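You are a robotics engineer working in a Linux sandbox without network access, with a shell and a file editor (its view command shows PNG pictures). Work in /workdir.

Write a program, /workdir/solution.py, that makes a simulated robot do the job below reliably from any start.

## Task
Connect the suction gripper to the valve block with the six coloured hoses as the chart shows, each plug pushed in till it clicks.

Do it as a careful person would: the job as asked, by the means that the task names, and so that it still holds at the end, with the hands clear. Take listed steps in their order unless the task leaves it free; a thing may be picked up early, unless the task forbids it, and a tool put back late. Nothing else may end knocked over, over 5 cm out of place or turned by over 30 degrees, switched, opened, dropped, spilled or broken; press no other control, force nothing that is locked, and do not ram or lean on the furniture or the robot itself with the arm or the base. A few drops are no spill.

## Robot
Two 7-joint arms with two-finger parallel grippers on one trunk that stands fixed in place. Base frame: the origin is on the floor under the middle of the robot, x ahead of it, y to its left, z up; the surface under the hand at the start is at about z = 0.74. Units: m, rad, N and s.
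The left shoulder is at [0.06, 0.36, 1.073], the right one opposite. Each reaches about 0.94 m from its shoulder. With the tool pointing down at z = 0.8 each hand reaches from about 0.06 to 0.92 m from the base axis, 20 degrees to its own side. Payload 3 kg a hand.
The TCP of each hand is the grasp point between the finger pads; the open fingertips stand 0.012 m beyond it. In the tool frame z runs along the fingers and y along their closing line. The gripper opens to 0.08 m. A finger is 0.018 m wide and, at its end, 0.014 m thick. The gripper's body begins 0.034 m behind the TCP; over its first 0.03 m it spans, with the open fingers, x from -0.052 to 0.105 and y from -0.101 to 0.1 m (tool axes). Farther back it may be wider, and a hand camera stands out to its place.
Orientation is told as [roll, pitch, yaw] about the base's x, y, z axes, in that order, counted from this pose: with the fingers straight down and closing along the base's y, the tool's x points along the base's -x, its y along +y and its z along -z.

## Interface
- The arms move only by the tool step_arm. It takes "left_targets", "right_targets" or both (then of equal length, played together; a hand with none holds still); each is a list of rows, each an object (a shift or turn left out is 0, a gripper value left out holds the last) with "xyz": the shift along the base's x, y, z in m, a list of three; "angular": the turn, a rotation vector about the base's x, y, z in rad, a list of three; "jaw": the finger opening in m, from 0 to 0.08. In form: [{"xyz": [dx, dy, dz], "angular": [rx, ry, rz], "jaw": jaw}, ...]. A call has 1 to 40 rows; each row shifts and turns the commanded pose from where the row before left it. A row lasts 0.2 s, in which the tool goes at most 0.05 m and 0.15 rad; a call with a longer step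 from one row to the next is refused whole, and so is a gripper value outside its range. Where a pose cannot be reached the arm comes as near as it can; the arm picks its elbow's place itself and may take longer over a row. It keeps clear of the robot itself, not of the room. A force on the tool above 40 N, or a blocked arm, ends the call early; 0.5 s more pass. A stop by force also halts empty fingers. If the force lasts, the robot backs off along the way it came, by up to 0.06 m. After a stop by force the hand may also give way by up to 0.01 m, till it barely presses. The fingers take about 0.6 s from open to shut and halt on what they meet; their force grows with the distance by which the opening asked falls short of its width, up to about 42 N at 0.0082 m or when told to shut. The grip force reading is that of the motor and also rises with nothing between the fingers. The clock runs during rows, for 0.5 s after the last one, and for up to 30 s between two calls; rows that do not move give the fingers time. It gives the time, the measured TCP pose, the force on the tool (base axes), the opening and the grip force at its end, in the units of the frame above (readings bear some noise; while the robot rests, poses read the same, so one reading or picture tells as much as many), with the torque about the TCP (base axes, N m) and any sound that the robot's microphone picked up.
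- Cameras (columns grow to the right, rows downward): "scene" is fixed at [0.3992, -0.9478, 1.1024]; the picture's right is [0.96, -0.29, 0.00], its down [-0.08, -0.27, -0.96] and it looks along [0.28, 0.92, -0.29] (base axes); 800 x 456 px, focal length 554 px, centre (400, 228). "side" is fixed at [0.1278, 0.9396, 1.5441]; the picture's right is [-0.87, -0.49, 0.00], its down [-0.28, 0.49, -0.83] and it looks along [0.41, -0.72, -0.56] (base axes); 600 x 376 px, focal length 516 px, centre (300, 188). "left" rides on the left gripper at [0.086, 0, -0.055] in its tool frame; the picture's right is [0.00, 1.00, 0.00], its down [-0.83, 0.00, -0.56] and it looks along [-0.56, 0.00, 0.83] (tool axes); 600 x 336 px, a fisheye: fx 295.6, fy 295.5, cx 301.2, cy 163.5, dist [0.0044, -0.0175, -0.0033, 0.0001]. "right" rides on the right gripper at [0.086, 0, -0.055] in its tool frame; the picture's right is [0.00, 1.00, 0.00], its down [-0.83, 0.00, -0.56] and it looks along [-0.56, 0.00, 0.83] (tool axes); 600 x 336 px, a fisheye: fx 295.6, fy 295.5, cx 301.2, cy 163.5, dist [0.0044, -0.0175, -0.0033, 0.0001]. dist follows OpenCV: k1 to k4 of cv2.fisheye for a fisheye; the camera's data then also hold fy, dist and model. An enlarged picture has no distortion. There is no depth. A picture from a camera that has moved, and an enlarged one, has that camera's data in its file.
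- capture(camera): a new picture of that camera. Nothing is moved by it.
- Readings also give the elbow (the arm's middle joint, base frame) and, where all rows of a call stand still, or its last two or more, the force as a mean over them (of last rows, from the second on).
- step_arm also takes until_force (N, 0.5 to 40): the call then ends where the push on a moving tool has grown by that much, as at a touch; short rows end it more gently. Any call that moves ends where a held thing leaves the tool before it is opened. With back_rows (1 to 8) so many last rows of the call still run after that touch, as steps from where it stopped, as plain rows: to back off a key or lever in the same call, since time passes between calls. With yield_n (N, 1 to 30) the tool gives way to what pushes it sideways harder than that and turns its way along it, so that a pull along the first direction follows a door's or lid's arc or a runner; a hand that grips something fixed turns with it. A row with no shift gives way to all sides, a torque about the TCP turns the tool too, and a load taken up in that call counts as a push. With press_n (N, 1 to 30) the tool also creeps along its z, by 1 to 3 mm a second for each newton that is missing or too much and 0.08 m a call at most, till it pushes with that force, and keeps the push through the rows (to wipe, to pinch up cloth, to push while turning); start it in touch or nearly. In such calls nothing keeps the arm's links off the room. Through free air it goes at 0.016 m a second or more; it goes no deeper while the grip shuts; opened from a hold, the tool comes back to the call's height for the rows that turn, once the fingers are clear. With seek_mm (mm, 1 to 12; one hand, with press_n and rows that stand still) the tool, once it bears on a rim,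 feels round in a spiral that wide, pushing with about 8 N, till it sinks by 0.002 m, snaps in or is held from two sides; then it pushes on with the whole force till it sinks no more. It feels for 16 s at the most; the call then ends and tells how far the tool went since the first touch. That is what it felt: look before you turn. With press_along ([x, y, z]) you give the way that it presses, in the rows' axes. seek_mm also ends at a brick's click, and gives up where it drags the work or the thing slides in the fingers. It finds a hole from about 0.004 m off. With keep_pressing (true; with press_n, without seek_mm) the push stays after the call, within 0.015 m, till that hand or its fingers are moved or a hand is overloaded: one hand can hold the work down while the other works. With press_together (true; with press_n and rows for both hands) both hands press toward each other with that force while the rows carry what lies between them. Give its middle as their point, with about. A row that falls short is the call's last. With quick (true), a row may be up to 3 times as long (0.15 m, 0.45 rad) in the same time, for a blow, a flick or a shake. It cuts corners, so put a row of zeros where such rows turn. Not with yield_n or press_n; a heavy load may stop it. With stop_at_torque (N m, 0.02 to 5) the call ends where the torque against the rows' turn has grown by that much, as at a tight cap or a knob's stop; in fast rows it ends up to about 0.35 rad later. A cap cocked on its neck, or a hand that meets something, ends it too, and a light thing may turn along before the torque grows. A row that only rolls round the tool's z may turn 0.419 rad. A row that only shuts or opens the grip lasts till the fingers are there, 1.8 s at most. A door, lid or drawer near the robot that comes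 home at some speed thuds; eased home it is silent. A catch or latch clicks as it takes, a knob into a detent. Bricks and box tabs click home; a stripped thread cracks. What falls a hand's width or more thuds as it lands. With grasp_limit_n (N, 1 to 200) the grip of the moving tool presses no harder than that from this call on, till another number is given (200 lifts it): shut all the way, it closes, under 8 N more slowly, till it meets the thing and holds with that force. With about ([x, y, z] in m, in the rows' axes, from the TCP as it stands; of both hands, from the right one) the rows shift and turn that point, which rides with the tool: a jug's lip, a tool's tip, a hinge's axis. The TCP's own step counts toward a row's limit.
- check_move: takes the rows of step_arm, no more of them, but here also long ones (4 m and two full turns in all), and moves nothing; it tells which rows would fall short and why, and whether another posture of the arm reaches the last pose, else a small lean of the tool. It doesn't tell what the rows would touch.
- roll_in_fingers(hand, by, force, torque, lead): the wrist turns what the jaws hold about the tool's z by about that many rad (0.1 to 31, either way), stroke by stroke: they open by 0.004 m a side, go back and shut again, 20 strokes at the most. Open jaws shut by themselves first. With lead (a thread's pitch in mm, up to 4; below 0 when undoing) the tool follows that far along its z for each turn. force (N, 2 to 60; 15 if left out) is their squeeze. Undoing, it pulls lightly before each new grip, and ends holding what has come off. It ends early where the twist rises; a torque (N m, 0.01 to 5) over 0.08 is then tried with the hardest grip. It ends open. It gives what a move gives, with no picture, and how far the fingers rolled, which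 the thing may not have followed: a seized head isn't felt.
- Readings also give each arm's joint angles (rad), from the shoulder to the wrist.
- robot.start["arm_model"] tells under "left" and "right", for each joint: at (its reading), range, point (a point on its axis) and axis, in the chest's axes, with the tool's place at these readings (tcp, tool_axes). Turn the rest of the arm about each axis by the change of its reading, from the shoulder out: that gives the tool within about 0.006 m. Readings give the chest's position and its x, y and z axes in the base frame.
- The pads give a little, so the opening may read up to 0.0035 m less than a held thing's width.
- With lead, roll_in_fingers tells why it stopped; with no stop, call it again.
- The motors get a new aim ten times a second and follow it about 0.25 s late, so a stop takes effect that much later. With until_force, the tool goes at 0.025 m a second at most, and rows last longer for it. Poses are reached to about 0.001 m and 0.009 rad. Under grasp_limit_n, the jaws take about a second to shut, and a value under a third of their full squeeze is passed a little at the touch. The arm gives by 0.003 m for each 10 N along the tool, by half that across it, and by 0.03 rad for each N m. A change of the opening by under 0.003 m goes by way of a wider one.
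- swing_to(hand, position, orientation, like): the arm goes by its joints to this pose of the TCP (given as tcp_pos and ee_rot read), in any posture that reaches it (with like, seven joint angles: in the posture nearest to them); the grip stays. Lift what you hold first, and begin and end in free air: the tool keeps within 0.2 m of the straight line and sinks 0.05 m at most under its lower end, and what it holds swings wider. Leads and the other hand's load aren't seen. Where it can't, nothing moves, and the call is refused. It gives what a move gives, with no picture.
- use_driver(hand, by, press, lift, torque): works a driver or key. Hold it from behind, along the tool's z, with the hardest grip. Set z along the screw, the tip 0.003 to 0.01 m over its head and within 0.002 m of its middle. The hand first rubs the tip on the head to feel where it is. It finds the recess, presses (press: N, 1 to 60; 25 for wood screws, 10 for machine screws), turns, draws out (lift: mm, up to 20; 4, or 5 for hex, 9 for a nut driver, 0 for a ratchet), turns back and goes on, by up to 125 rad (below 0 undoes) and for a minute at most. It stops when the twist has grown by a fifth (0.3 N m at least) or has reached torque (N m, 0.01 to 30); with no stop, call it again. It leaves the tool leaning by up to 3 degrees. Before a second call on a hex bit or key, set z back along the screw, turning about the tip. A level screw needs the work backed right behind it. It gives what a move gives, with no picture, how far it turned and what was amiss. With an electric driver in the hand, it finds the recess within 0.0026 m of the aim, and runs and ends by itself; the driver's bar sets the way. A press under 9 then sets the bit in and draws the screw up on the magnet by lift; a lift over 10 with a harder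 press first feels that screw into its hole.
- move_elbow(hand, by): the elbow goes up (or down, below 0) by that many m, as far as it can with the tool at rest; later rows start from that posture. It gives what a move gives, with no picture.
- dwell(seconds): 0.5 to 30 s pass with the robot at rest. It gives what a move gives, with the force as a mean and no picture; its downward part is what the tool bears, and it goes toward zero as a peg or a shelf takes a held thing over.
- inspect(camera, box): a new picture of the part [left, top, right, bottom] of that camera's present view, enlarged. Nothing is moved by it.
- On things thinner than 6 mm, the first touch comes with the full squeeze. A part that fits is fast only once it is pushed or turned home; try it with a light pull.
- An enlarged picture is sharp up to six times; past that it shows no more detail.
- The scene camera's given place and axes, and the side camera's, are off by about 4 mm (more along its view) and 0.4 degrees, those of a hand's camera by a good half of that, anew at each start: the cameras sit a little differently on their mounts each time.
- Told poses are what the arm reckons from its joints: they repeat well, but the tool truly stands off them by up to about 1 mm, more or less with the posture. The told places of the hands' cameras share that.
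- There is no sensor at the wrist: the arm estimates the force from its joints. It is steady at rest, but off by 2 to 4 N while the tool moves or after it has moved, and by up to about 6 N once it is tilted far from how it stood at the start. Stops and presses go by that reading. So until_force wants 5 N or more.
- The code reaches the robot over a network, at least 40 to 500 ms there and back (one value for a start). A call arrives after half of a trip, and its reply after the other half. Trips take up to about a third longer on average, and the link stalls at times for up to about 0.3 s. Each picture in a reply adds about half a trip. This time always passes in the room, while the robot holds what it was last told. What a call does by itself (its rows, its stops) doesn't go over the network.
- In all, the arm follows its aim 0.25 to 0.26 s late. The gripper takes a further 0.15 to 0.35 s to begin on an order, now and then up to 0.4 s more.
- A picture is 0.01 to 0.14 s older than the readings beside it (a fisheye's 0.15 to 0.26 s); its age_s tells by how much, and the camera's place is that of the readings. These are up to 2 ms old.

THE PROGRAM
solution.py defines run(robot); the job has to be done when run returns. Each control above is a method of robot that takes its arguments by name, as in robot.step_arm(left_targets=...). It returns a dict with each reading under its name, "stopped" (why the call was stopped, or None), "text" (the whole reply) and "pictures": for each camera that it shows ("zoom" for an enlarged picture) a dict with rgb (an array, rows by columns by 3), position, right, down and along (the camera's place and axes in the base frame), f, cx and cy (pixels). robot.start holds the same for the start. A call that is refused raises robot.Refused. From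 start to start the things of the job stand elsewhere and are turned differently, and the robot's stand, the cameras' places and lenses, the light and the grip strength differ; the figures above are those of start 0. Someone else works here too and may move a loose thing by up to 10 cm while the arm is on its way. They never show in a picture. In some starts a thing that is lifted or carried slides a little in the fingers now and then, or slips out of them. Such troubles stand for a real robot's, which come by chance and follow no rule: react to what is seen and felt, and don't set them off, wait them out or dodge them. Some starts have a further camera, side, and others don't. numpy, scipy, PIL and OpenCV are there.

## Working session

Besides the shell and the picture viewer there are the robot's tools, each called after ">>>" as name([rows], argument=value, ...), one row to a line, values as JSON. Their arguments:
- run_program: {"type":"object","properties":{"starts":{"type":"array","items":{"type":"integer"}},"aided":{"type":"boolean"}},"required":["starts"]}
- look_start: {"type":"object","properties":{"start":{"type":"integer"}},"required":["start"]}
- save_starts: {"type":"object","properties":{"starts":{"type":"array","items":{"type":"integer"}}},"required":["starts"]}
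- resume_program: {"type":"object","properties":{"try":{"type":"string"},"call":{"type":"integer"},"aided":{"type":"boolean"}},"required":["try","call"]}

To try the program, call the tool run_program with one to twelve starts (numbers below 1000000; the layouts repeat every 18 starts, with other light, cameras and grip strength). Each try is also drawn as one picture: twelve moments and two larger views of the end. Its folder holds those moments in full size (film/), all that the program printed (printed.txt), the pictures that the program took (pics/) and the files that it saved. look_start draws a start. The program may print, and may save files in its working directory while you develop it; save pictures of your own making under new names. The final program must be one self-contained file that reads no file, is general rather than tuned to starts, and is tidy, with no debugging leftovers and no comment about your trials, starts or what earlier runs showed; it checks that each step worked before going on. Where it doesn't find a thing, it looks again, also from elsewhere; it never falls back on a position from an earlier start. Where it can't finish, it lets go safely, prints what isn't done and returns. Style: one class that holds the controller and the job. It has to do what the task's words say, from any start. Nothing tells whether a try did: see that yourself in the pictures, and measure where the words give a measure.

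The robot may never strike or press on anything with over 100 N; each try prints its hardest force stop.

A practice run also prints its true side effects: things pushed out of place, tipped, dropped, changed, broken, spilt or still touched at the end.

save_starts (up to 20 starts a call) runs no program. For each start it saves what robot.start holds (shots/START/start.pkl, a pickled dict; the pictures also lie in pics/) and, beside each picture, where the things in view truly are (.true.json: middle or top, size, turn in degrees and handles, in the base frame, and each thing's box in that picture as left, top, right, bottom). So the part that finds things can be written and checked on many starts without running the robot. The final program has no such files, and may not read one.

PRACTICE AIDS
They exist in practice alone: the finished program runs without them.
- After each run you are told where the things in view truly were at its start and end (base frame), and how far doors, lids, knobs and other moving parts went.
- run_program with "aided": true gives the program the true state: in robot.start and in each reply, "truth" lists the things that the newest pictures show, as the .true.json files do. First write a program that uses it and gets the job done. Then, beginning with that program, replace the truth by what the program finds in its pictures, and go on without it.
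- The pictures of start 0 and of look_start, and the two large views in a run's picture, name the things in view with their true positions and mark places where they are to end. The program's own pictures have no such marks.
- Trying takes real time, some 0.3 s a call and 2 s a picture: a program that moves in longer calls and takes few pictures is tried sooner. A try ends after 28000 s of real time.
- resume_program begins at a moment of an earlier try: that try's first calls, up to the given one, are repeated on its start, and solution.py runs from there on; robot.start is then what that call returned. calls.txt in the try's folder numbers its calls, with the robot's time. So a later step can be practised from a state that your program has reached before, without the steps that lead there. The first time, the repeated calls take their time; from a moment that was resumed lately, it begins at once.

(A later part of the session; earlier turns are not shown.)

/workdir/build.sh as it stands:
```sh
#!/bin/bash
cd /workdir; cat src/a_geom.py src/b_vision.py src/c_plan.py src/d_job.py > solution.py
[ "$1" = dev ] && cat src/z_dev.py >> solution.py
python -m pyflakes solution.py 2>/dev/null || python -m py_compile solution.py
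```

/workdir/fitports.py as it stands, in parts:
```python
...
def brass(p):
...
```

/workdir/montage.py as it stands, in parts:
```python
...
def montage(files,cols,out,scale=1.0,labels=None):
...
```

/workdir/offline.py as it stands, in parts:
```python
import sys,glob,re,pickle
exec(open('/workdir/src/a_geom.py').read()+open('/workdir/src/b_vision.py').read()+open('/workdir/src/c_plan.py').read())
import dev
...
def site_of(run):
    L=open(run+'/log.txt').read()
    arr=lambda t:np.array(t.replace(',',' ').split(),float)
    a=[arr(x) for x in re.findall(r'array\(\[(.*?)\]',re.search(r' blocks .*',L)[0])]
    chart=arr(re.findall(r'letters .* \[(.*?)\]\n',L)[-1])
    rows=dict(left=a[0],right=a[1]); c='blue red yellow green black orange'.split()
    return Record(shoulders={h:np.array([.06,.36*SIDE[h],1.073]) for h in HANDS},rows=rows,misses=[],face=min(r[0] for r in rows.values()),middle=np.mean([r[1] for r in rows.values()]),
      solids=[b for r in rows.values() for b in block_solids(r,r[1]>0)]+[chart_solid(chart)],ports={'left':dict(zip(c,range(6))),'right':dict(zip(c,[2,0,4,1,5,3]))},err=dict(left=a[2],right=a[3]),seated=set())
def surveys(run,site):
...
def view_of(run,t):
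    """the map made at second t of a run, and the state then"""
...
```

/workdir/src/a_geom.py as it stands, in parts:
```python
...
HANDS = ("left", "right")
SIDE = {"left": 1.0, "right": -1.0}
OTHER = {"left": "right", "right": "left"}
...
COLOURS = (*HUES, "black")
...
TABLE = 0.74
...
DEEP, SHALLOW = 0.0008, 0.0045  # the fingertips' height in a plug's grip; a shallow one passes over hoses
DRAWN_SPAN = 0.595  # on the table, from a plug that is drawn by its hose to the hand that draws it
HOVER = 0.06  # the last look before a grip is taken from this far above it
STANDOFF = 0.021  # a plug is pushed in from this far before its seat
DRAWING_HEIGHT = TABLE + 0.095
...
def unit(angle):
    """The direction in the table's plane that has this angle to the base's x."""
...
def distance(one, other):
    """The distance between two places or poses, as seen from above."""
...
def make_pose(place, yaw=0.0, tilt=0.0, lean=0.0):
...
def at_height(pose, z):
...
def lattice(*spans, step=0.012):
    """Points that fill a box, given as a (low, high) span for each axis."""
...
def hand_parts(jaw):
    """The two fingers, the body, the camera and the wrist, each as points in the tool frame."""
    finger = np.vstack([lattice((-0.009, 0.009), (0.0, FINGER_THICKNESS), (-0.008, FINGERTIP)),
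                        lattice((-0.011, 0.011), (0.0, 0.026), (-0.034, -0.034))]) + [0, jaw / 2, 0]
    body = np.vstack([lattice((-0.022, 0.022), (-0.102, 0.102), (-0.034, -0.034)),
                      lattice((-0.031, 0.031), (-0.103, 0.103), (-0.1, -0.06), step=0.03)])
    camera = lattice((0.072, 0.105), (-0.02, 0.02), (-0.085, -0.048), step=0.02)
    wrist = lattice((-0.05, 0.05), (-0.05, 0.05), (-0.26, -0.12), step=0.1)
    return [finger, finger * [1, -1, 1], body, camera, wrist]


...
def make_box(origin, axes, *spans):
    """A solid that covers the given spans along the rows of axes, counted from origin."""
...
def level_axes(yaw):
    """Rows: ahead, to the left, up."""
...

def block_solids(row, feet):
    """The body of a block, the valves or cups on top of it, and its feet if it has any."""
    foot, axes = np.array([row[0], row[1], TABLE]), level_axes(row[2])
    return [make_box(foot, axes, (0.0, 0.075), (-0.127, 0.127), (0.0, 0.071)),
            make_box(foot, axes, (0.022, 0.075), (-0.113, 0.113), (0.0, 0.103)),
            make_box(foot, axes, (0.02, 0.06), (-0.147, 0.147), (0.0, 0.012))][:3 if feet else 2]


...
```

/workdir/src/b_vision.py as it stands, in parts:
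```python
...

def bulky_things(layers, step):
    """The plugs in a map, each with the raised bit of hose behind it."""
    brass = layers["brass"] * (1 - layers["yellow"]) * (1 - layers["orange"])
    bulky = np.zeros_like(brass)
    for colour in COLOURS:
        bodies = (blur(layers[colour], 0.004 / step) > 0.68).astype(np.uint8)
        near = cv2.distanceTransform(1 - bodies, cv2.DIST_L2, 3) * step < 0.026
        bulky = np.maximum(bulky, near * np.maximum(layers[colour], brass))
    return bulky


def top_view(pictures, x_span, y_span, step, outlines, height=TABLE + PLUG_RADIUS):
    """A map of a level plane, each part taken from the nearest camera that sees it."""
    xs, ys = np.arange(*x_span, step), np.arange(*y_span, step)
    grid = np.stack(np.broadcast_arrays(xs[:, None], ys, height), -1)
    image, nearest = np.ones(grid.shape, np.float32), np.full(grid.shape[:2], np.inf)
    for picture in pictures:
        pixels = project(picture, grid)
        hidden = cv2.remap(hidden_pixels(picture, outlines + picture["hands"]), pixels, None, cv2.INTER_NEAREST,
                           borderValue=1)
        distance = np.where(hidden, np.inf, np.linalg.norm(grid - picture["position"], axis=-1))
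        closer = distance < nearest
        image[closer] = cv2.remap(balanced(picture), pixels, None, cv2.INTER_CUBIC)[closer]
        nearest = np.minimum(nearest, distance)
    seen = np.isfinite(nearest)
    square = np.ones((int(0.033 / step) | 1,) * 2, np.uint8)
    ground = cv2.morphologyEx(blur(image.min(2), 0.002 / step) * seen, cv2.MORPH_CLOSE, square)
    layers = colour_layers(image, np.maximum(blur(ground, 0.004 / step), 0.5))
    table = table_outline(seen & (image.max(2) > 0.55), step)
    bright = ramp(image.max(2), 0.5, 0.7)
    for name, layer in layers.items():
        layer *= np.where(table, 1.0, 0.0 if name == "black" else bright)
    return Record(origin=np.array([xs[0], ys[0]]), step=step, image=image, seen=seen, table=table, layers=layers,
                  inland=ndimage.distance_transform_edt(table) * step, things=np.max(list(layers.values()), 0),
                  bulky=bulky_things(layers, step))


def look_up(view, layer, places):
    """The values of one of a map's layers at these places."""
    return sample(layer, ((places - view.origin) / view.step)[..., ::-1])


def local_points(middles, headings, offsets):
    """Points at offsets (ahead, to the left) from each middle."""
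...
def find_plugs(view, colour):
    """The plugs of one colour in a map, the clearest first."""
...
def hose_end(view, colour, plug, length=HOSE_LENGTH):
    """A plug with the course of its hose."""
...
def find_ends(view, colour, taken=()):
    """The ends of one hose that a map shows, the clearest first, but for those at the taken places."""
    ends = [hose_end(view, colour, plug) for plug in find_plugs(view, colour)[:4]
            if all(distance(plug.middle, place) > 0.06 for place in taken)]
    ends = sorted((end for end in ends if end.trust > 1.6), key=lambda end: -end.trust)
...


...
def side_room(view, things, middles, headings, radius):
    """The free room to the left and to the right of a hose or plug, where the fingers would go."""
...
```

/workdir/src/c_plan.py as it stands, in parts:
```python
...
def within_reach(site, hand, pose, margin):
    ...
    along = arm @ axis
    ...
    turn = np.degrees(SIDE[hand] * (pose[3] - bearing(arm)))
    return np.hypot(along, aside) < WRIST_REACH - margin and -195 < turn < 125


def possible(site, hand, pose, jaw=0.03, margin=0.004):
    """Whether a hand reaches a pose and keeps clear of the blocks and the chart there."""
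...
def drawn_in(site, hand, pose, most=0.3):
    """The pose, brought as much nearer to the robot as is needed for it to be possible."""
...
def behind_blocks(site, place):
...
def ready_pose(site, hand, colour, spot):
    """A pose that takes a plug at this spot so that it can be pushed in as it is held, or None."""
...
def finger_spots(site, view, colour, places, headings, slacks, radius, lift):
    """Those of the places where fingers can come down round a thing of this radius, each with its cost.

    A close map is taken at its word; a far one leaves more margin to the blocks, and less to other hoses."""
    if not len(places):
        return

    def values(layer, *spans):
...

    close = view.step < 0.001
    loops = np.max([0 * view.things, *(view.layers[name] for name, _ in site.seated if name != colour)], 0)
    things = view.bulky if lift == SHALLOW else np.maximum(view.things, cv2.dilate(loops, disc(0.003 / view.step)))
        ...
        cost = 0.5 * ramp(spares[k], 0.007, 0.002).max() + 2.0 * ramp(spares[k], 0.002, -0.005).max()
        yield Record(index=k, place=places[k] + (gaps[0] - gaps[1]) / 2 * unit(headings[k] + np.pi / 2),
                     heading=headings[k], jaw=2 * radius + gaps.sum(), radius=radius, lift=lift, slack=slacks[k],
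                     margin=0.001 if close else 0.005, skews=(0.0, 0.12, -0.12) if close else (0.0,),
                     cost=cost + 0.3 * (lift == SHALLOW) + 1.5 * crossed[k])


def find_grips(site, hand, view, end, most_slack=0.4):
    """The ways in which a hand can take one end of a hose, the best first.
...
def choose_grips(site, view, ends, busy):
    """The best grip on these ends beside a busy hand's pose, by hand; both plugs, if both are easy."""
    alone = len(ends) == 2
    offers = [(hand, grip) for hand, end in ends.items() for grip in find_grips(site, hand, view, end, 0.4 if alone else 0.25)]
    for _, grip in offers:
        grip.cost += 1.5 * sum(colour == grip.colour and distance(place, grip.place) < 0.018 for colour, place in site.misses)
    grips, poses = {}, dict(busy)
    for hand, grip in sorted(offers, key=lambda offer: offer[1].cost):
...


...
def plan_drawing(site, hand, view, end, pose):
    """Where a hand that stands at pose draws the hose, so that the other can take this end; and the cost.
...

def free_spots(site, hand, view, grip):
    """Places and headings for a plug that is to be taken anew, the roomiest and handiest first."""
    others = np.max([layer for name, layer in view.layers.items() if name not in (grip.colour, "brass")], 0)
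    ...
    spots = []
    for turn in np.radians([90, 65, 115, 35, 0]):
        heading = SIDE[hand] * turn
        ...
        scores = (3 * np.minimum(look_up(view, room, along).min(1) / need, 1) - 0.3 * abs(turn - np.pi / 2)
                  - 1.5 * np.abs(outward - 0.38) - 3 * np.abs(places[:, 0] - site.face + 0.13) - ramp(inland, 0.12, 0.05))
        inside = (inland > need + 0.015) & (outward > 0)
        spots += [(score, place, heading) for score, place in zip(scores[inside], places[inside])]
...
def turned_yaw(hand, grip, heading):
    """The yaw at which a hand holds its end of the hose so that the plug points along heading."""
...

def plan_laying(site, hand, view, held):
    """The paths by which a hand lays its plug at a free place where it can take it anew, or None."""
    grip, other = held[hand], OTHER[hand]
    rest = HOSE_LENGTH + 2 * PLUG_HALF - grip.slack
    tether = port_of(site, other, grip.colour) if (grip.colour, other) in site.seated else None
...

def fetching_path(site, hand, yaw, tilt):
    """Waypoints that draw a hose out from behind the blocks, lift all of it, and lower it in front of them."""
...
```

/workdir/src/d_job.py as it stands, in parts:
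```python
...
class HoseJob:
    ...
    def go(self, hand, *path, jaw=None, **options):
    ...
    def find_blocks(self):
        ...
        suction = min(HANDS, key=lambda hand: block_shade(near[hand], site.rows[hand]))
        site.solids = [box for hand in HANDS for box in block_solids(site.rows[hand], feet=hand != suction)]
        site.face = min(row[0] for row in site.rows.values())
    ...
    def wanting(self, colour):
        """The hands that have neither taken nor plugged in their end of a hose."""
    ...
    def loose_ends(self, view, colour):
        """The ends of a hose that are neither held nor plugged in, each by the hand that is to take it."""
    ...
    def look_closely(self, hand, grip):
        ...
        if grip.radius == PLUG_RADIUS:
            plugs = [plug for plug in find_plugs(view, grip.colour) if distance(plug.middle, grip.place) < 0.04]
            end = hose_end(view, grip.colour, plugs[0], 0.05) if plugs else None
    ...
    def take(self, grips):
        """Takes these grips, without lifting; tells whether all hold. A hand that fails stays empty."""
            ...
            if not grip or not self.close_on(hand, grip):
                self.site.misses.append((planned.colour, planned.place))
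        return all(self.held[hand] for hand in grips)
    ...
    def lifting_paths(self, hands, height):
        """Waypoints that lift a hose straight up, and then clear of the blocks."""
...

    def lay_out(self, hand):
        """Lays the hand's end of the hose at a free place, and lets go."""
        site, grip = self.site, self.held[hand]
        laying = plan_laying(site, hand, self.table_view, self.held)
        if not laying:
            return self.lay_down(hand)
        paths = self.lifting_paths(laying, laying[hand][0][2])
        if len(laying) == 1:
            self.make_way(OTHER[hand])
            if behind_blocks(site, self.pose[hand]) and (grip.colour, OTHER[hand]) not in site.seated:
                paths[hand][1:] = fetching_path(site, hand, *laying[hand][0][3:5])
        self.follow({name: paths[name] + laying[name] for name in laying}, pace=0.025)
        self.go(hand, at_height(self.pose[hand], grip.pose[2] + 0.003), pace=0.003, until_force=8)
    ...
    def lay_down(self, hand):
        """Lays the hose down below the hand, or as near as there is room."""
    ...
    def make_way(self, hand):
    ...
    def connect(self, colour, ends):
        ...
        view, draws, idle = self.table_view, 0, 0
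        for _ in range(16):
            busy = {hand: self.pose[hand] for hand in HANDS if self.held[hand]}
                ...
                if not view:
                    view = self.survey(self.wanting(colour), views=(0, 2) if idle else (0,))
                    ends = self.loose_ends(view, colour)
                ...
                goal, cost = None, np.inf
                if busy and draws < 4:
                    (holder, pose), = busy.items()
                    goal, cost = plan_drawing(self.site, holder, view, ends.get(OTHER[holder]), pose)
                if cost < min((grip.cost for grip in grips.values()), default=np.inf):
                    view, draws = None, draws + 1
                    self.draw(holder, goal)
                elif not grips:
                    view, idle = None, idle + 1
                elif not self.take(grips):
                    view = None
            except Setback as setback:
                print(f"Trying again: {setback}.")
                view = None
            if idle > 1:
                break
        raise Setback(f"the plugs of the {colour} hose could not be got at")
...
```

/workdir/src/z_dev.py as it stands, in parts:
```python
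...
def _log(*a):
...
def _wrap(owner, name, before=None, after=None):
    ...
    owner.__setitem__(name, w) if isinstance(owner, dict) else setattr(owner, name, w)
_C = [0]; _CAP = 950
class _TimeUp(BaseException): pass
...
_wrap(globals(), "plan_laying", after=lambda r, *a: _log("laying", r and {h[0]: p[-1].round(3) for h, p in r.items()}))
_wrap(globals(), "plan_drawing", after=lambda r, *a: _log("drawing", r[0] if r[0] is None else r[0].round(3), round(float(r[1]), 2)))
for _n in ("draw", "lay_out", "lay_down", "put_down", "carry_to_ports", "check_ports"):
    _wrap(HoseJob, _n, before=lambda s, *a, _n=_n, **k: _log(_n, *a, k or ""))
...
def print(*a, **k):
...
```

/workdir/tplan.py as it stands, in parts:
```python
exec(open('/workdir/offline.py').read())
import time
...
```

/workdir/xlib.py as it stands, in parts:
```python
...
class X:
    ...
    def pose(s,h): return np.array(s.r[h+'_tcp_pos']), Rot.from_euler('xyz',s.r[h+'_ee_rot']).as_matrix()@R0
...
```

```bash
cd /workdir && cp -r src src_010 && python - <<'E'
import re
def sub(f,a,b,n=1):
    s=open(f).read(); assert s.count(a)>=1,(f,a); assert n==0 or s.count(a)==n,(f,a,s.count(a)); open(f,'w').write(s.replace(a,b))
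A,B,C,D,Z=('src/%s.py'%x for x in ('a_geom','b_vision','c_plan','d_job','z_dev'))
sub(A,'''    """The two fingers, the body, the camera and the wrist, each as points in the tool frame."""''','''    """The two fingers, the body, the camera, the box opposite it and the wrist, as points in the tool frame."""''')
sub(A,'''    camera = lattice((0.072, 0.105), (-0.02, 0.02), (-0.085, -0.048), step=0.02)
''','''    camera = lattice((0.072, 0.105), (-0.02, 0.02), (-0.085, -0.048), step=0.02)
    box = lattice((-0.052, -0.033), (-0.019, 0.019), (-0.084, -0.047), step=0.02)
''')
sub(A,"body, camera, wrist]","body, camera, box, wrist]")
sub(A,'''def block_solids(row, feet):
    """The body of a block, the valves or cups on top of it, and its feet if it has any."""
    foot, axes = np.array([row[0], row[1], TABLE]), level_axes(row[2])
    return [make_box(foot, axes, (0.0, 0.075), (-0.127, 0.127), (0.0, 0.071)),
            make_box(foot, axes, (0.022, 0.075), (-0.113, 0.113), (0.0, 0.103)),
            make_box(foot, axes, (0.02, 0.06), (-0.147, 0.147), (0.0, 0.012))][:3 if feet else 2]
''','''def block_solids(row, suction):
    """The body of a block, with the suction gripper's cups or with the valve block's valves and feet."""
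    body, cups = ((0.0, 0.075), (-0.127, 0.127), (0.0, 0.071)), ((0.031, 0.07), (-0.113, 0.113), (0.0, 0.103))
    valves, feet = ((0.024, 0.07), (-0.111, 0.111), (0.0, 0.093)), ((0.02, 0.06), (-0.147, 0.147), (0.0, 0.012))
    return [make_box(np.array([row[0], row[1], TABLE]), level_axes(row[2]), *spans)
            for spans in ((body, cups) if suction else (body, valves, feet))]
''')
sub(D,"feet=hand != suction","hand == suction")
sub('offline.py',"block_solids(r,r[1]>0)","block_solids(r,r[1]<0)")
sub(A,'''HOVER = 0.06''','''# A hand's distance from the far plug, and its height, as it lays down a hose that hangs from it.
UNREELING = np.array([(0.055, 0.65), (0.07, 0.57), (0.2, 0.46), (0.36, 0.31), (0.5, 0.18), (0.59, 0.095)])
HOVER = 0.06''')
sub(C,"-195 < turn < 125","-195 < turn < 131")
# strands
sub(B,'''def top_view(''','''def long_strands(layer, step):
    """A colour's layer without its specks and the glints on the plugs' brass."""
    _, labels, stats, _ = cv2.connectedComponentsWithStats((layer > 0.4).astype(np.uint8))
    lengths = np.hypot(stats[:, cv2.CC_STAT_WIDTH], stats[:, cv2.CC_STAT_HEIGHT]) * step
    return layer * (lengths > 0.032)[labels]


def top_view(''')
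sub(B,'''                  bulky=bulky_things(layers, step))''','''                  bulky=bulky_things(layers, step), strands={name: long_strands(layers[name], step) for name in COLOURS})''')
sub(C,"*(view.layers[name] for name, _ in site.seated if name != colour)","*(view.strands[name] for name, _ in site.seated if name != colour)")
sub(C,'''    A close map is taken at its word; a far one leaves more margin to the blocks, and less to other hoses."""''','''    A close map is taken at its word; a far one leaves more margin to the blocks, and less to other hoses.
    A place where a grip has failed costs more, and wants more margin."""''')
sub(C,'''        yield Record(index=k,''','''        misses = sum(name == colour and distance(place, places[k]) < 0.015 for name, place in site.misses)
        yield Record(index=k,''')
sub(C,'''margin=0.001 if close else 0.005, skews=(0.0, 0.12, -0.12) if close else (0.0,),
                     cost=cost + 0.3 * (lift == SHALLOW) + 1.5 * crossed[k])''','''margin=(0.001 if close else 0.005) + 0.004 * misses, skews=(0.0, 0.12, -0.12) if close else (0.0,),
                     cost=cost + 0.3 * (lift == SHALLOW) + 1.5 * crossed[k] + 1.5 * misses)''')
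sub(C,'''    alone = len(ends) == 2
    offers = [(hand, grip) for hand, end in ends.items() for grip in find_grips(site, hand, view, end, 0.4 if alone else 0.25)]
    for _, grip in offers:
        grip.cost += 1.5 * sum(colour == grip.colour and distance(place, grip.place) < 0.018 for colour, place in site.misses)
''','''    offers = [(hand, grip) for hand, end in ends.items() for grip in find_grips(site, hand, view, end, 0.25 if busy else 0.4)]
''')
sub(D,"self.site.misses.append((planned.colour, planned.place))","self.site.misses.append((planned.colour, (grip or planned).place))")
# free spots
sub(C,'''def free_spots(site, hand, view, grip):
    """Places and headings for a plug that is to be taken anew, the roomiest and handiest first."""''','''def free_spots(site, hand, view, grip, wanted, turns):
    """Places and headings at which a hand can take a plug anew, the roomiest and handiest first.

    wanted is the best distance from the middle of the table, and turns are outward from the base's x."""''')
sub(C,"np.radians([90, 65, 115, 35, 0])","np.radians(turns)")
sub(C,"np.abs(outward - 0.38)","np.abs(outward - wanted)")
sub(C,"(outward > 0)","(outward > -0.08)")
sub(C,'''def plan_laying(site, hand, view, held):
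    """The paths by which a hand lays its plug at a free place where it can take it anew, or None."""
    grip, other = held[hand], OTHER[hand]
''','''def plan_laying(site, hand, view, held, pose):
    """The paths by which a hand that stands at pose lays its plug where it can take it anew, or None."""
    grip, other = held[hand], OTHER[hand]
    wanted = np.clip(SIDE[hand] * (pose[1] - site.middle) + grip.slack, 0.38, 0.52)
''')
sub(C,"free_spots(site, hand, view, grip):\n        paths","free_spots(site, hand, view, grip, wanted, (90, 65, 115, 35, 0)):\n        paths")
s=open(C).read(); s=s[:s.index("def fetching_path")]+'''def plan_relaying(site, hand, view, grip, pose):
    """Waypoints from pose that draw a hose out sideways, lift all of it and lay it for the other hand; or None."""
    side, yaw = SIDE[hand], turned_yaw(hand, grip, SIDE[hand] * np.pi / 2)

    def station(x, y, height):
        return make_pose([x, y, TABLE + height], yaw, grip.pose[4], -np.sin(yaw) * max(height - 0.1, 0))

    for spot in free_spots(site, OTHER[hand], view, grip, 0.0, (90,)):
        laying = [station(spot.place[0], spot.place[1] + side * span, height) for span, height in UNREELING]
        if (all(possible(site, hand, point, margin=0.01) for point in laying)
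                and ready_pose(site, OTHER[hand], grip.colour, spot) is not None):
            lifting = [station(x, site.middle + side * out, height) for x, out, height
                       in ((pose[0], 0.6, 0.16), (pose[0], 0.6, 0.5), (spot.place[0], 0.5, UNREELING[0, 1]))]
            return [drawn_in(site, hand, point) for point in lifting] + laying
    return None


'''
open(C,'w').write(s)
sub(D,'''    def lay_out(self, hand):
        """Lays the hand's end of the hose at a free place, and lets go."""
        site, grip = self.site, self.held[hand]
        laying = plan_laying(site, hand, self.table_view, self.held)
        if not laying:
            return self.lay_down(hand)
        paths = self.lifting_paths(laying, laying[hand][0][2])
        if len(laying) == 1:
            self.make_way(OTHER[hand])
            if behind_blocks(site, self.pose[hand]) and (grip.colour, OTHER[hand]) not in site.seated:
                paths[hand][1:] = fetching_path(site, hand, *laying[hand][0][3:5])
''','''    def relay(self, hand, view):
        """Lifts the whole of the held hose and lays it in front of the blocks, keeping hold of it."""
        path = plan_relaying(self.site, hand, view, self.held[hand], self.pose[hand])
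        if path:
            self.make_way(OTHER[hand])
            self.go(hand, at_height(self.pose[hand], max(self.pose[hand][2], DRAWING_HEIGHT)), *path, pace=0.025)

    def lay_out(self, hand):
        """Lays the hand's end of the hose at a free place, and lets go."""
        site, grip = self.site, self.held[hand]
        if behind_blocks(site, self.pose[hand]) and OTHER[hand] in self.wanting(grip.colour):
            self.relay(hand, self.table_view)
        laying = plan_laying(site, hand, self.table_view, self.held, self.pose[hand])
        if not laying:
            return self.lay_down(hand)
        paths = self.lifting_paths(laying, laying[hand][0][2])
        if len(laying) == 1:
            self.make_way(OTHER[hand])
''')
sub(D,'''                elif not grips:
                    view, idle = None, idle + 1
                elif not self.take(grips):
                    view = None
''','''                elif not grips:
                    idle += 1
                    if busy and idle % 2 == 0:
                        self.relay(holder, view)
                    view = None
                elif not self.take(grips):
                    view = None
''')
sub(D,'''                if busy and draws < 4:
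                    (holder, pose), = busy.items()
                    goal, cost''','''                if busy:
                    (holder, pose), = busy.items()
                    goal, cost''')
sub(D,"                if cost < min((grip","                if draws < 4 + idle and cost < min((grip")
sub(D,"            if idle > 1:\n","            if idle > (4 if busy else 1):\n")
sub(D,"views=(0, 2) if idle else (0,))","views=(0, 2) if idle % 2 else (0,))")
sub(D,"for _ in range(16):","for _ in range(20):")
sub(Z,'("draw", "lay_out",','("draw", "lay_out",')
sub(Z,'''_wrap(globals(), "plan_drawing"''','''_wrap(globals(), "plan_relaying", after=lambda r, *a: _log("RELAY", r and [p[:3].round(2) for p in r]))
_wrap(globals(), "plan_drawing"''')
sub(Z,"_CAP = 950","_CAP = 1100")
E
./build.sh dev; cat tplan.py; cat hl
```

```text
exec(open('/workdir/offline.py').read())
import time
for run in sys.argv[1:]:
    site=site_of(run)
    for f,view in itertools.islice(surveys(run,site),1):
      for c in COLOURS:
        t=time.time(); ends=find_ends(view,c)
        if len(ends)==1: ends.append(far_end(c,ends[0].course))
        ends=dict(zip(HANDS,sorted(ends,key=lambda e:-e.place[1])))
        g=choose_grips(site,view,ends,{}); t1=time.time(); msg=''
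        if len(g)==1:
            (h,x),=g.items()
            if x.ready: p,cost=plan_drawing(site,h,view,ends[OTHER[h]],x.pose); msg='draw',p if p is None else p[[0,1,3]],round(float(cost),2),{k[0]:(round(y.slack,2),round(float(y.cost),1)) for k,y in choose_grips(site,view,{OTHER[h]:ends[OTHER[h]]},{h:x.pose}).items()}
            else: p=plan_laying(site,h,view,{k:g.get(k) for k in HANDS}); msg='lay',p and p[h][-1][[0,1,3]]
        print(run[-1],c[:3],{h[0]:(('S' if x.lift==SHALLOW else 'R') if x.ready else 'd%.2f t%.1f'%(x.slack,x.pose[4]),round(float(x.cost),1)) for h,x in g.items()},*msg,'%.1f %.1f'%(t1-t,time.time()-t1))
#!/usr/bin/env python3
"""compact log: hl run start [t0 t1] [-a]  (-a: also the single calls)"""
import sys,re,os
a=[x for x in sys.argv[1:] if x!='-a']; full='-a' in sys.argv
t0=float(a[2]) if len(a)>2 else 0; t1=float(a[3]) if len(a)>3 else 1e9; t=0; W=int(os.environ.get('W',130)); out=[]
for l in open(f'/workdir/runs/{a[0]}_start{a[1]}/log.txt'):
    m=re.match(r'\s*(\d+\.\d) ',l)
    if m: t=float(m[1])
    if not t0<=t<=t1: continue
    l=re.sub(r'"(left|right) joints allow[^"]*",? ?','',l)
    l=re.sub(r"'stopped in row[^']*as much as[^']*'",'touch' if full else '',l)
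    if not full: l=re.sub(r"'heard: snap',? ?",'',l)
    l=re.sub(r'np.float\d*|array|\.jpg| 0\. *(?=\])','',l); l=re.sub(r'\s+',' ',l).replace('[ ','[').replace(' ]',']').replace('0.','.').strip() if not m else ('%d '%t+re.sub(r'(?<!\d)0\.(?=\d)','.',re.sub(r'\s+',' ',l[m.end():])).replace('[ ','[').replace(' ]',']').strip())
    if l in('[]','[,]'): continue
    if not full and re.search(r'^\d+ (#|ends|m\d+_map|fit_ports|letters|chart|blocks|gripped|carry_to|draw |lay_out|port_col)',l): continue
    if not full:
        l=re.sub(r' (jaw|d)=\.(009|026)|[{}\']|_close|_next| seat.*','',l)
        m2=re.match(r'\d+ close (\w) \w+ (\w+) \[.*\](.*)',l)
        if m2 and out: out[-1]+=' > '+m2[1]+m2[2][0]+re.sub(r' jaw=\S+| None','',m2[3]); continue
        if ' push_in' in l and out: out[-1]+=' | IN '+l.split()[2]; continue
    out.append(l[:W if m else 330])
print('\n'.join(out))
```

```bash
cd /workdir && cat > tcase.py <<'E'
"""tcase.py RUN START T COLOUR ...: plan on a logged map with the present source"""
exec(open('/workdir/offline.py').read()); exec(open('/workdir/src/d_job.py').read())
import time
def show(x): return (('S' if x.lift==SHALLOW else 'R') if x.ready else 'd%.2f'%x.slack,x.pose.round(3),round(float(x.cost),2))
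def case(run,start,t,c,clear=True):
    view,st=view_of(f'runs/{run}_start{start}',float(t)); site=st.site
    if len(site.solids)==6: site.solids[:5]=block_solids(site.rows['left'],False)+block_solids(site.rows['right'],True)
    if clear: site.misses=[]
    job=HoseJob.__new__(HoseJob); job.site,job.pose,job.held=site,st.pose,st.held
    t0=time.time(); print('--',run,start,t,c,'close' if view.step<.001 else '')
    if view.step<.001:
        h=min(HANDS,key=lambda h:distance(st.pose[h],view.origin+.075)); P=find_plugs(view,c)
        print([show(g) for g in find_grips(site,h,view,hose_end(view,c,P[0],.05))[:3]]); return view,job
    ends=job.loose_ends(view,c); busy={h:st.pose[h] for h in HANDS if st.held[h]}
    g=choose_grips(site,view,ends,busy); print({h:e.place for h,e in ends.items()},{h:show(x) for h,x in g.items()})
    for h,p in busy.items():
        print(' draw',plan_drawing(site,h,view,ends.get(OTHER[h]),p)); r=plan_relaying(site,h,view,st.held[h],p); print(' relay',r and np.array(r)[:,[0,1,2,5]].round(2).tolist())
    for h,x in g.items():
        if behind_blocks(site,x.pose): r=plan_relaying(site,h,view,x,x.pose); print(' relay',r and np.array(r)[:,[0,1,2,5]].round(2).tolist())
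    print(' %.1f s'%(time.time()-t0)); return view,job
if __name__=='__main__':
    a=sys.argv[1:]
    while a: case(*a[:4]); a=a[4:]
E
python tcase.py 010 9 30 black 010 9 40 black 010 2 20 black 010 2 32 black 010 1 46 black 010 1 104 yellow 010 0 302 blue 010 9 730 green 010 9 832 red 010 1 358 green 010 0 543 blue 010 0 326 green
```

```text
-- 010 9 30 black 
{'left': array([0.88 , 0.198]), 'right': array([ 0.849, -0.42 ])} {'right': ('d-0.01', array([ 0.847, -0.436,  0.757,  1.504,  0.2  , -0.12 ]), 1.89)}
 relay [[0.79, -0.65, 0.9, -0.06], [0.77, -0.65, 1.24, -0.4], [0.71, -0.55, 1.39, -0.55], [0.71, -0.09, 1.39, -0.55], [0.71, -0.1, 1.31, -0.47], [0.71, -0.23, 1.2, -0.36], [0.71, -0.39, 1.05, -0.21], [0.71, -0.53, 0.92, -0.08], [0.71, -0.62, 0.84, -0.0]]
 0.9 s
-- 010 9 40 black close
[('d-0.01', array([ 0.847, -0.433,  0.757,  1.483,  0.2  , -0.12 ]), 1.89), ('d-0.01', array([ 0.846, -0.437,  0.758, -1.658, -0.5  ,  0.12 ]), 2.04), ('d-0.01', array([ 0.848, -0.433,  0.758,  1.363,  0.2  ,  0.   ]), 2.13)]
-- 010 2 20 black 
{'left': array([0.683, 0.178]), 'right': array([ 0.763, -0.425])} {'right': ('d0.01', array([ 0.762, -0.42 ,  0.756, -1.52 , -0.5  ,  0.   ]), 1.93)}
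 0.5 s
-- 010 2 32 black close
[('d-0.01', array([ 0.765, -0.436,  0.753,  1.606,  0.   ,  0.   ]), 1.73), ('d0.01', array([ 0.764, -0.415,  0.754, -1.536, -0.2  ,  0.   ]), 1.78), ('d-0.01', array([ 0.765, -0.438,  0.754, -1.536, -0.2  ,  0.   ]), 1.83)]
-- 010 1 46 black 
{'left': array([ 0.755, -0.165])} {}
 draw (None, inf)
 relay [[0.7, -0.75, 0.9, 0.06], [0.7, -0.75, 1.24, 0.4], [0.61, -0.65, 1.39, 0.55], [0.61, -0.03, 1.39, 0.55], [0.61, -0.04, 1.31, 0.47], [0.61, -0.17, 1.2, 0.36], [0.61, -0.33, 1.05, 0.21], [0.61, -0.47, 0.92, 0.08], [0.61, -0.56, 0.84, 0.0]]
 0.6 s
-- 010 1 104 yellow 
{'right': array([ 0.726, -0.146])} {}
 draw (None, inf)
 relay None
 0.9 s
-- 010 0 302 blue 
{'left': array([ 0.655, -0.063])} {}
 draw (None, inf)
 relay [[0.66, -0.65, 0.9, 0.06], [0.66, -0.65, 1.24, 0.4], [0.7, -0.55, 1.39, 0.55], [0.7, -0.1, 1.39, 0.55], [0.7, -0.12, 1.31, 0.47], [0.7, -0.25, 1.2, 0.36], [0.7, -0.41, 1.05, 0.21], [0.7, -0.55, 0.92, 0.08], [0.7, -0.64, 0.84, 0.0]]
 0.8 s
-- 010 9 730 green close
[('R', array([ 0.587, -0.355,  0.755, -1.576,  0.26 ,  0.   ]), 0.0), ('S', array([ 0.587, -0.356,  0.757, -1.576,  0.1  ,  0.   ]), 0.3), ('d-0.01', array([ 0.587, -0.38 ,  0.753, -1.576,  0.   ,  0.   ]), 1.73)]
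-- 010 9 832 red 
{'left': array([0.546, 0.244]), 'right': array([ 0.539, -0.377])} {'left': ('R', array([0.546, 0.233, 0.755, 1.554, 0.26 , 0.   ]), 0.0), 'right': ('R', array([ 0.539, -0.366,  0.755, -1.59 ,  0.26 ,  0.   ]), 0.0)}
 0.6 s
-- 010 1 358 green close
[('d-0.01', array([ 0.62 , -0.537,  0.756, -1.571,  0.   ,  0.   ]), 2.03), ('d-0.01', array([ 0.62 , -0.537,  0.756,  1.571,  0.   ,  0.   ]), 2.03)]
-- 010 0 543 blue close
[('R', array([0.638, 0.332, 0.755, 1.48 , 0.26 , 0.   ]), 0.0), ('S', array([0.638, 0.334, 0.757, 1.48 , 0.1  , 0.   ]), 0.3), ('d-0.01', array([0.64 , 0.357, 0.753, 1.48 , 0.   , 0.   ]), 1.73)]
-- 010 0 326 green 
{'left': array([0.6  , 0.153]), 'right': array([ 0.622, -0.466])} {'right': ('R', array([ 0.622, -0.455,  0.755, -1.551,  0.26 ,  0.   ]), 0.0), 'left': ('R', array([0.599, 0.142, 0.755, 1.606, 0.26 , 0.   ]), 0.2)}
 0.6 s
```

```bash
cd /workdir && cat > v/t.py <<'E'
__name__='x'; exec(open('/workdir/tcase.py').read())
view,job=case('010',0,302,'blue'); site=job.site
e=job.loose_ends(view,'blue')['left']; print(e.plug)
for lift in DEEP,SHALLOW:
    pl=e.plug.middle-GRIP_BACK*unit(e.plug.heading)
    print(side_room(view,view.bulky if lift==SHALLOW else view.things,pl[None],[e.plug.heading],PLUG_RADIUS),list(finger_spots(site,view,'blue',pl[None],[e.plug.heading],[GRIP_BACK],PLUG_RADIUS,lift)))
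def crop(view,p,r=.08):
    xs=np.linspace(r,-r,400); G=p+np.stack(np.meshgrid(xs,xs,indexing='ij'),-1)
    return np.hstack([np.stack([look_up(view,view.image[...,k],G) for k in (2,1,0)],-1)*200,np.repeat(look_up(view,view.bulky,G)[...,None],3,2)*255])
a=crop(view,e.place)
view,job=case('010',1,358,'green'); b=crop(view,view.origin+.075)
cv2.imwrite('v/a.png',np.hstack([a,b]).clip(0,255).astype(np.uint8))
E
python v/t.py
```

```text
-- 010 0 302 blue 
{'left': array([ 0.655, -0.063])} {}
 draw (None, inf)
 relay [[0.66, -0.65, 0.9, 0.06], [0.66, -0.65, 1.24, 0.4], [0.7, -0.55, 1.39, 0.55], [0.7, -0.1, 1.39, 0.55], [0.7, -0.12, 1.31, 0.47], [0.7, -0.25, 1.2, 0.36], [0.7, -0.41, 1.05, 0.21], [0.7, -0.55, 0.92, 0.08], [0.7, -0.64, 0.84, 0.0]]
 0.7 s
namespace(middle=array([ 0.655, -0.063]), heading=np.float64(1.5707898440071135), clarity=np.float64(1.5912922188531553))
[[0.005 0.031]] []
[[0.005 0.031]] []
-- 010 1 358 green close
[('d-0.01', array([ 0.62 , -0.537,  0.756, -1.571,  0.   ,  0.   ]), 2.03), ('d-0.01', array([ 0.62 , -0.537,  0.756,  1.571,  0.   ,  0.   ]), 2.03)]
```

View /workdir/v/a.png

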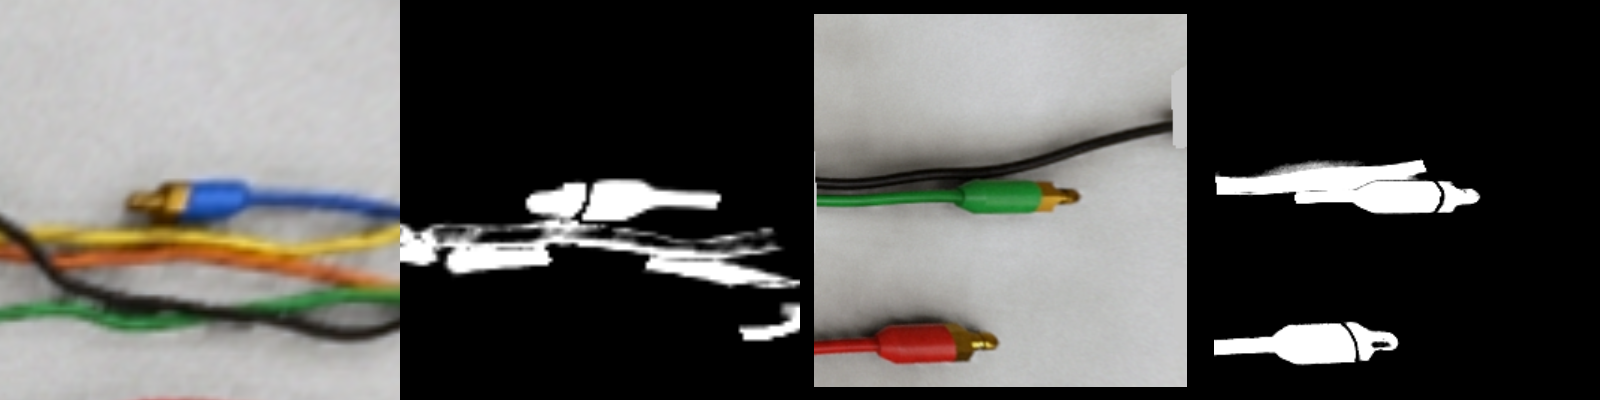

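```bash
cd /workdir && cat > edit.py <<'E'
A,B,C,D,Z=('/workdir/src/%s.py'%x for x in ('a_geom','b_vision','c_plan','d_job','z_dev'))
def sub(f,a,b,n=1):
    s=open(f).read(); assert s.count(a)>=1,(f,a); assert n==0 or s.count(a)==n,(f,a,s.count(a)); open(f,'w').write(s.replace(a,b))
def cut(f,a,b,new):
    s=open(f).read(); i=s.index(a); j=s.index(b,i); open(f,'w').write(s[:i]+new+s[j:])
E
python - <<'E'
exec(open('/workdir/edit.py').read())
cut(B,"def bulky_things","def long_strands",'''def bulky_things(view):
    """The ground covered by the plugs in a map, each with the raised bit of hose behind it."""
    side = np.array([(0.0235, 0.003), (0.011, 0.007), (-0.018, 0.007), (-0.024, 0.003), (-0.035, 0.002)])
    outline, bulky = np.vstack([side, side[::-1] * [1, -1]]), np.zeros_like(view.things)
    for plug in itertools.chain(*view.plugs.values()):
        if plug.clarity > 1.05:
            corners = (local_points(plug.middle, plug.heading, outline) - view.origin) / view.step
            cv2.fillPoly(bulky, [np.int32(16 * corners[:, ::-1])], 1.0, shift=4)
    return bulky


''')
cut(B,"    return Record(origin=","def look_up",'''    view = Record(origin=np.array([xs[0], ys[0]]), step=step, image=image, seen=seen, layers=layers, table=table,
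                  inland=ndimage.distance_transform_edt(table) * step, things=np.max(list(layers.values()), 0),
                  strands={colour: long_strands(layers[colour], step) for colour in COLOURS})
    view.plugs = {colour: find_plugs(view, colour) for colour in COLOURS}
    view.bulky = bulky_things(view)
    return view


''')
sub(B,"for plug in find_plugs(view, colour)[:4]","for plug in view.plugs[colour][:4]")
sub(D,"for plug in find_plugs(view, grip.colour) if","for plug in view.plugs[grip.colour] if")
sub(C,'''        return make_pose([x, y, TABLE + height], yaw, grip.pose[4], -np.sin(yaw) * max(height - 0.1, 0))
''','''        ease = max(height - 0.1, 0)  # a high hand reaches farther when it is turned and leant toward the robot
        return make_pose([x, y, TABLE + height], yaw - 0.6 * side * ease, grip.pose[4], -np.sin(yaw) * ease)
''')
sub(C,'''        if (all(possible(site, hand, point, margin=0.01) for point in laying)
''','''        if (0.1 < site.face - spot.place[0] < 0.19 and all(possible(site, hand, point, margin=0.01) for point in laying)
''')
E
python tcase.py 010 9 30 black 010 1 46 black 010 1 104 yellow 010 0 302 blue 010 1 358 green
cat > v/t.py <<'E'
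__name__='x'; exec(open('/workdir/tcase.py').read())
import collections
H=collections.Counter(); ims=[]
for s in (0,1,2,9):
  for f in sorted(glob.glob(f'runs/010_start{s}/v*.pkl'))[::3]:
    t0=time.time(); view,st=view_of(f'runs/010_start{s}',int(f[-8:-4])); dt=time.time()-t0
    for c,P in view.plugs.items():
        for p in P:
            if p.clarity<1.3:
                xs=np.linspace(.04,-.04,100); G=p.middle+np.stack(np.meshgrid(xs,xs,indexing='ij'),-1)
                im=(np.stack([look_up(view,view.image[...,k],G) for k in (2,1,0)],-1)*200).clip(0,255).astype(np.uint8).copy()
                cv2.putText(im,'%s %.2f %s'%(c[:3],p.clarity,'c' if view.step<.001 else ''),(2,10),0,.35,(255,0,255)); ims.append((p.clarity,im))
  print(dt)
ims=[i for c,i in sorted(ims,key=lambda x:-x[0]) if c>.95]; print(len(ims)); ims=ims[::max(1,len(ims)//96+1)]
from montage import montage
montage(ims,16,'v/a.png')
E
python v/t.py
```

```text
-- 010 9 30 black 
{'left': array([0.88 , 0.198]), 'right': array([ 0.849, -0.42 ])} {'right': ('d-0.01', array([ 0.847, -0.436,  0.757,  1.504,  0.2  , -0.12 ]), 1.89)}
 relay [[0.79, -0.65, 0.9, -0.06], [0.74, -0.65, 1.24, -0.4], [0.61, -0.55, 1.39, -0.55], [0.61, -0.11, 1.39, -0.55], [0.61, -0.12, 1.31, -0.47], [0.61, -0.25, 1.2, -0.36], [0.61, -0.41, 1.05, -0.21], [0.61, -0.55, 0.92, -0.08], [0.61, -0.64, 0.84, -0.0]]
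 0.9 s
-- 010 1 46 black 
{'left': array([ 0.755, -0.165])} {}
 draw (None, inf)
 relay [[0.7, -0.75, 0.9, 0.06], [0.7, -0.75, 1.24, 0.4], [0.61, -0.65, 1.39, 0.55], [0.61, -0.03, 1.39, 0.55], [0.61, -0.04, 1.31, 0.47], [0.61, -0.17, 1.2, 0.36], [0.61, -0.33, 1.05, 0.21], [0.61, -0.47, 0.92, 0.08], [0.61, -0.56, 0.84, 0.0]]
 0.6 s
-- 010 1 104 yellow 
{'right': array([ 0.726, -0.146])} {'right': ('S', array([ 0.725, -0.136,  0.757, -1.509,  0.1  ,  0.   ]), 0.3)}
 draw (None, inf)
 relay [[0.7, 0.45, 0.9, -0.06], [0.7, 0.45, 1.24, -0.4], [0.61, 0.35, 1.39, -0.55], [0.61, -0.06, 1.39, -0.55], [0.61, -0.04, 1.31, -0.47], [0.61, 0.09, 1.2, -0.36], [0.61, 0.25, 1.05, -0.21], [0.61, 0.39, 0.92, -0.08], [0.61, 0.48, 0.84, -0.0]]
 0.8 s
-- 010 0 302 blue 
{'left': array([ 0.655, -0.063])} {'left': ('S', array([ 0.655, -0.073,  0.757,  1.571,  0.1  ,  0.   ]), 1.8)}
 draw (None, inf)
 relay [[0.66, -0.65, 0.9, 0.06], [0.66, -0.65, 1.24, 0.4], [0.66, -0.55, 1.39, 0.55], [0.66, -0.1, 1.39, 0.55], [0.66, -0.12, 1.31, 0.47], [0.66, -0.25, 1.2, 0.36], [0.66, -0.41, 1.05, 0.21], [0.66, -0.55, 0.92, 0.08], [0.66, -0.64, 0.84, 0.0]]
 0.9 s
-- 010 1 358 green close
[('S', array([ 0.62 , -0.513,  0.757, -1.571,  0.1  ,  0.   ]), 0.3), ('d-0.01', array([ 0.62 , -0.537,  0.756, -1.571,  0.   ,  0.   ]), 2.03), ('d-0.01', array([ 0.62 , -0.537,  0.756,  1.571,  0.   ,  0.   ]), 2.03)]
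0.5621292591094971
0.08687424659729004
0.6103873252868652
0.08000731468200684
169
```

View /workdir/v/a.png

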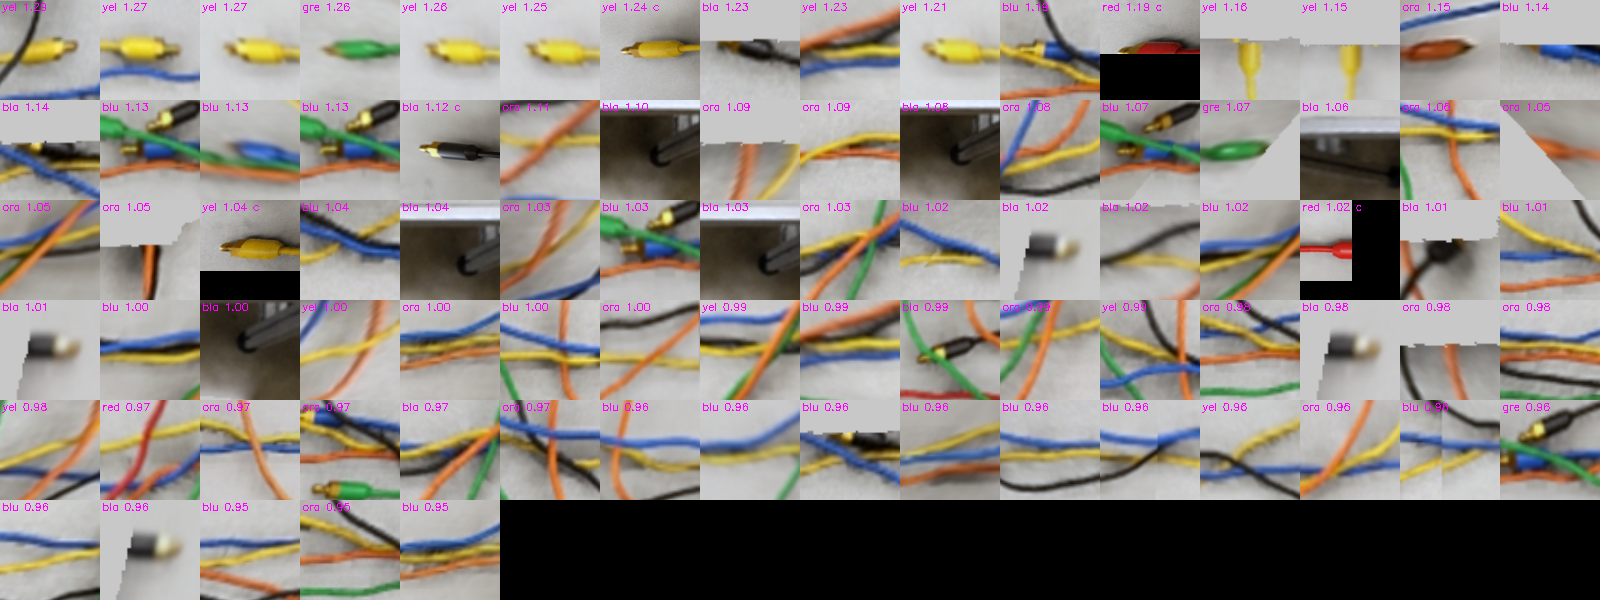

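```bash
cd /workdir && sed -i 's/if plug.clarity > 1.05:/if plug.clarity > 1.12:/' src/b_vision.py && ./build.sh dev
```

```text
(no output)
```

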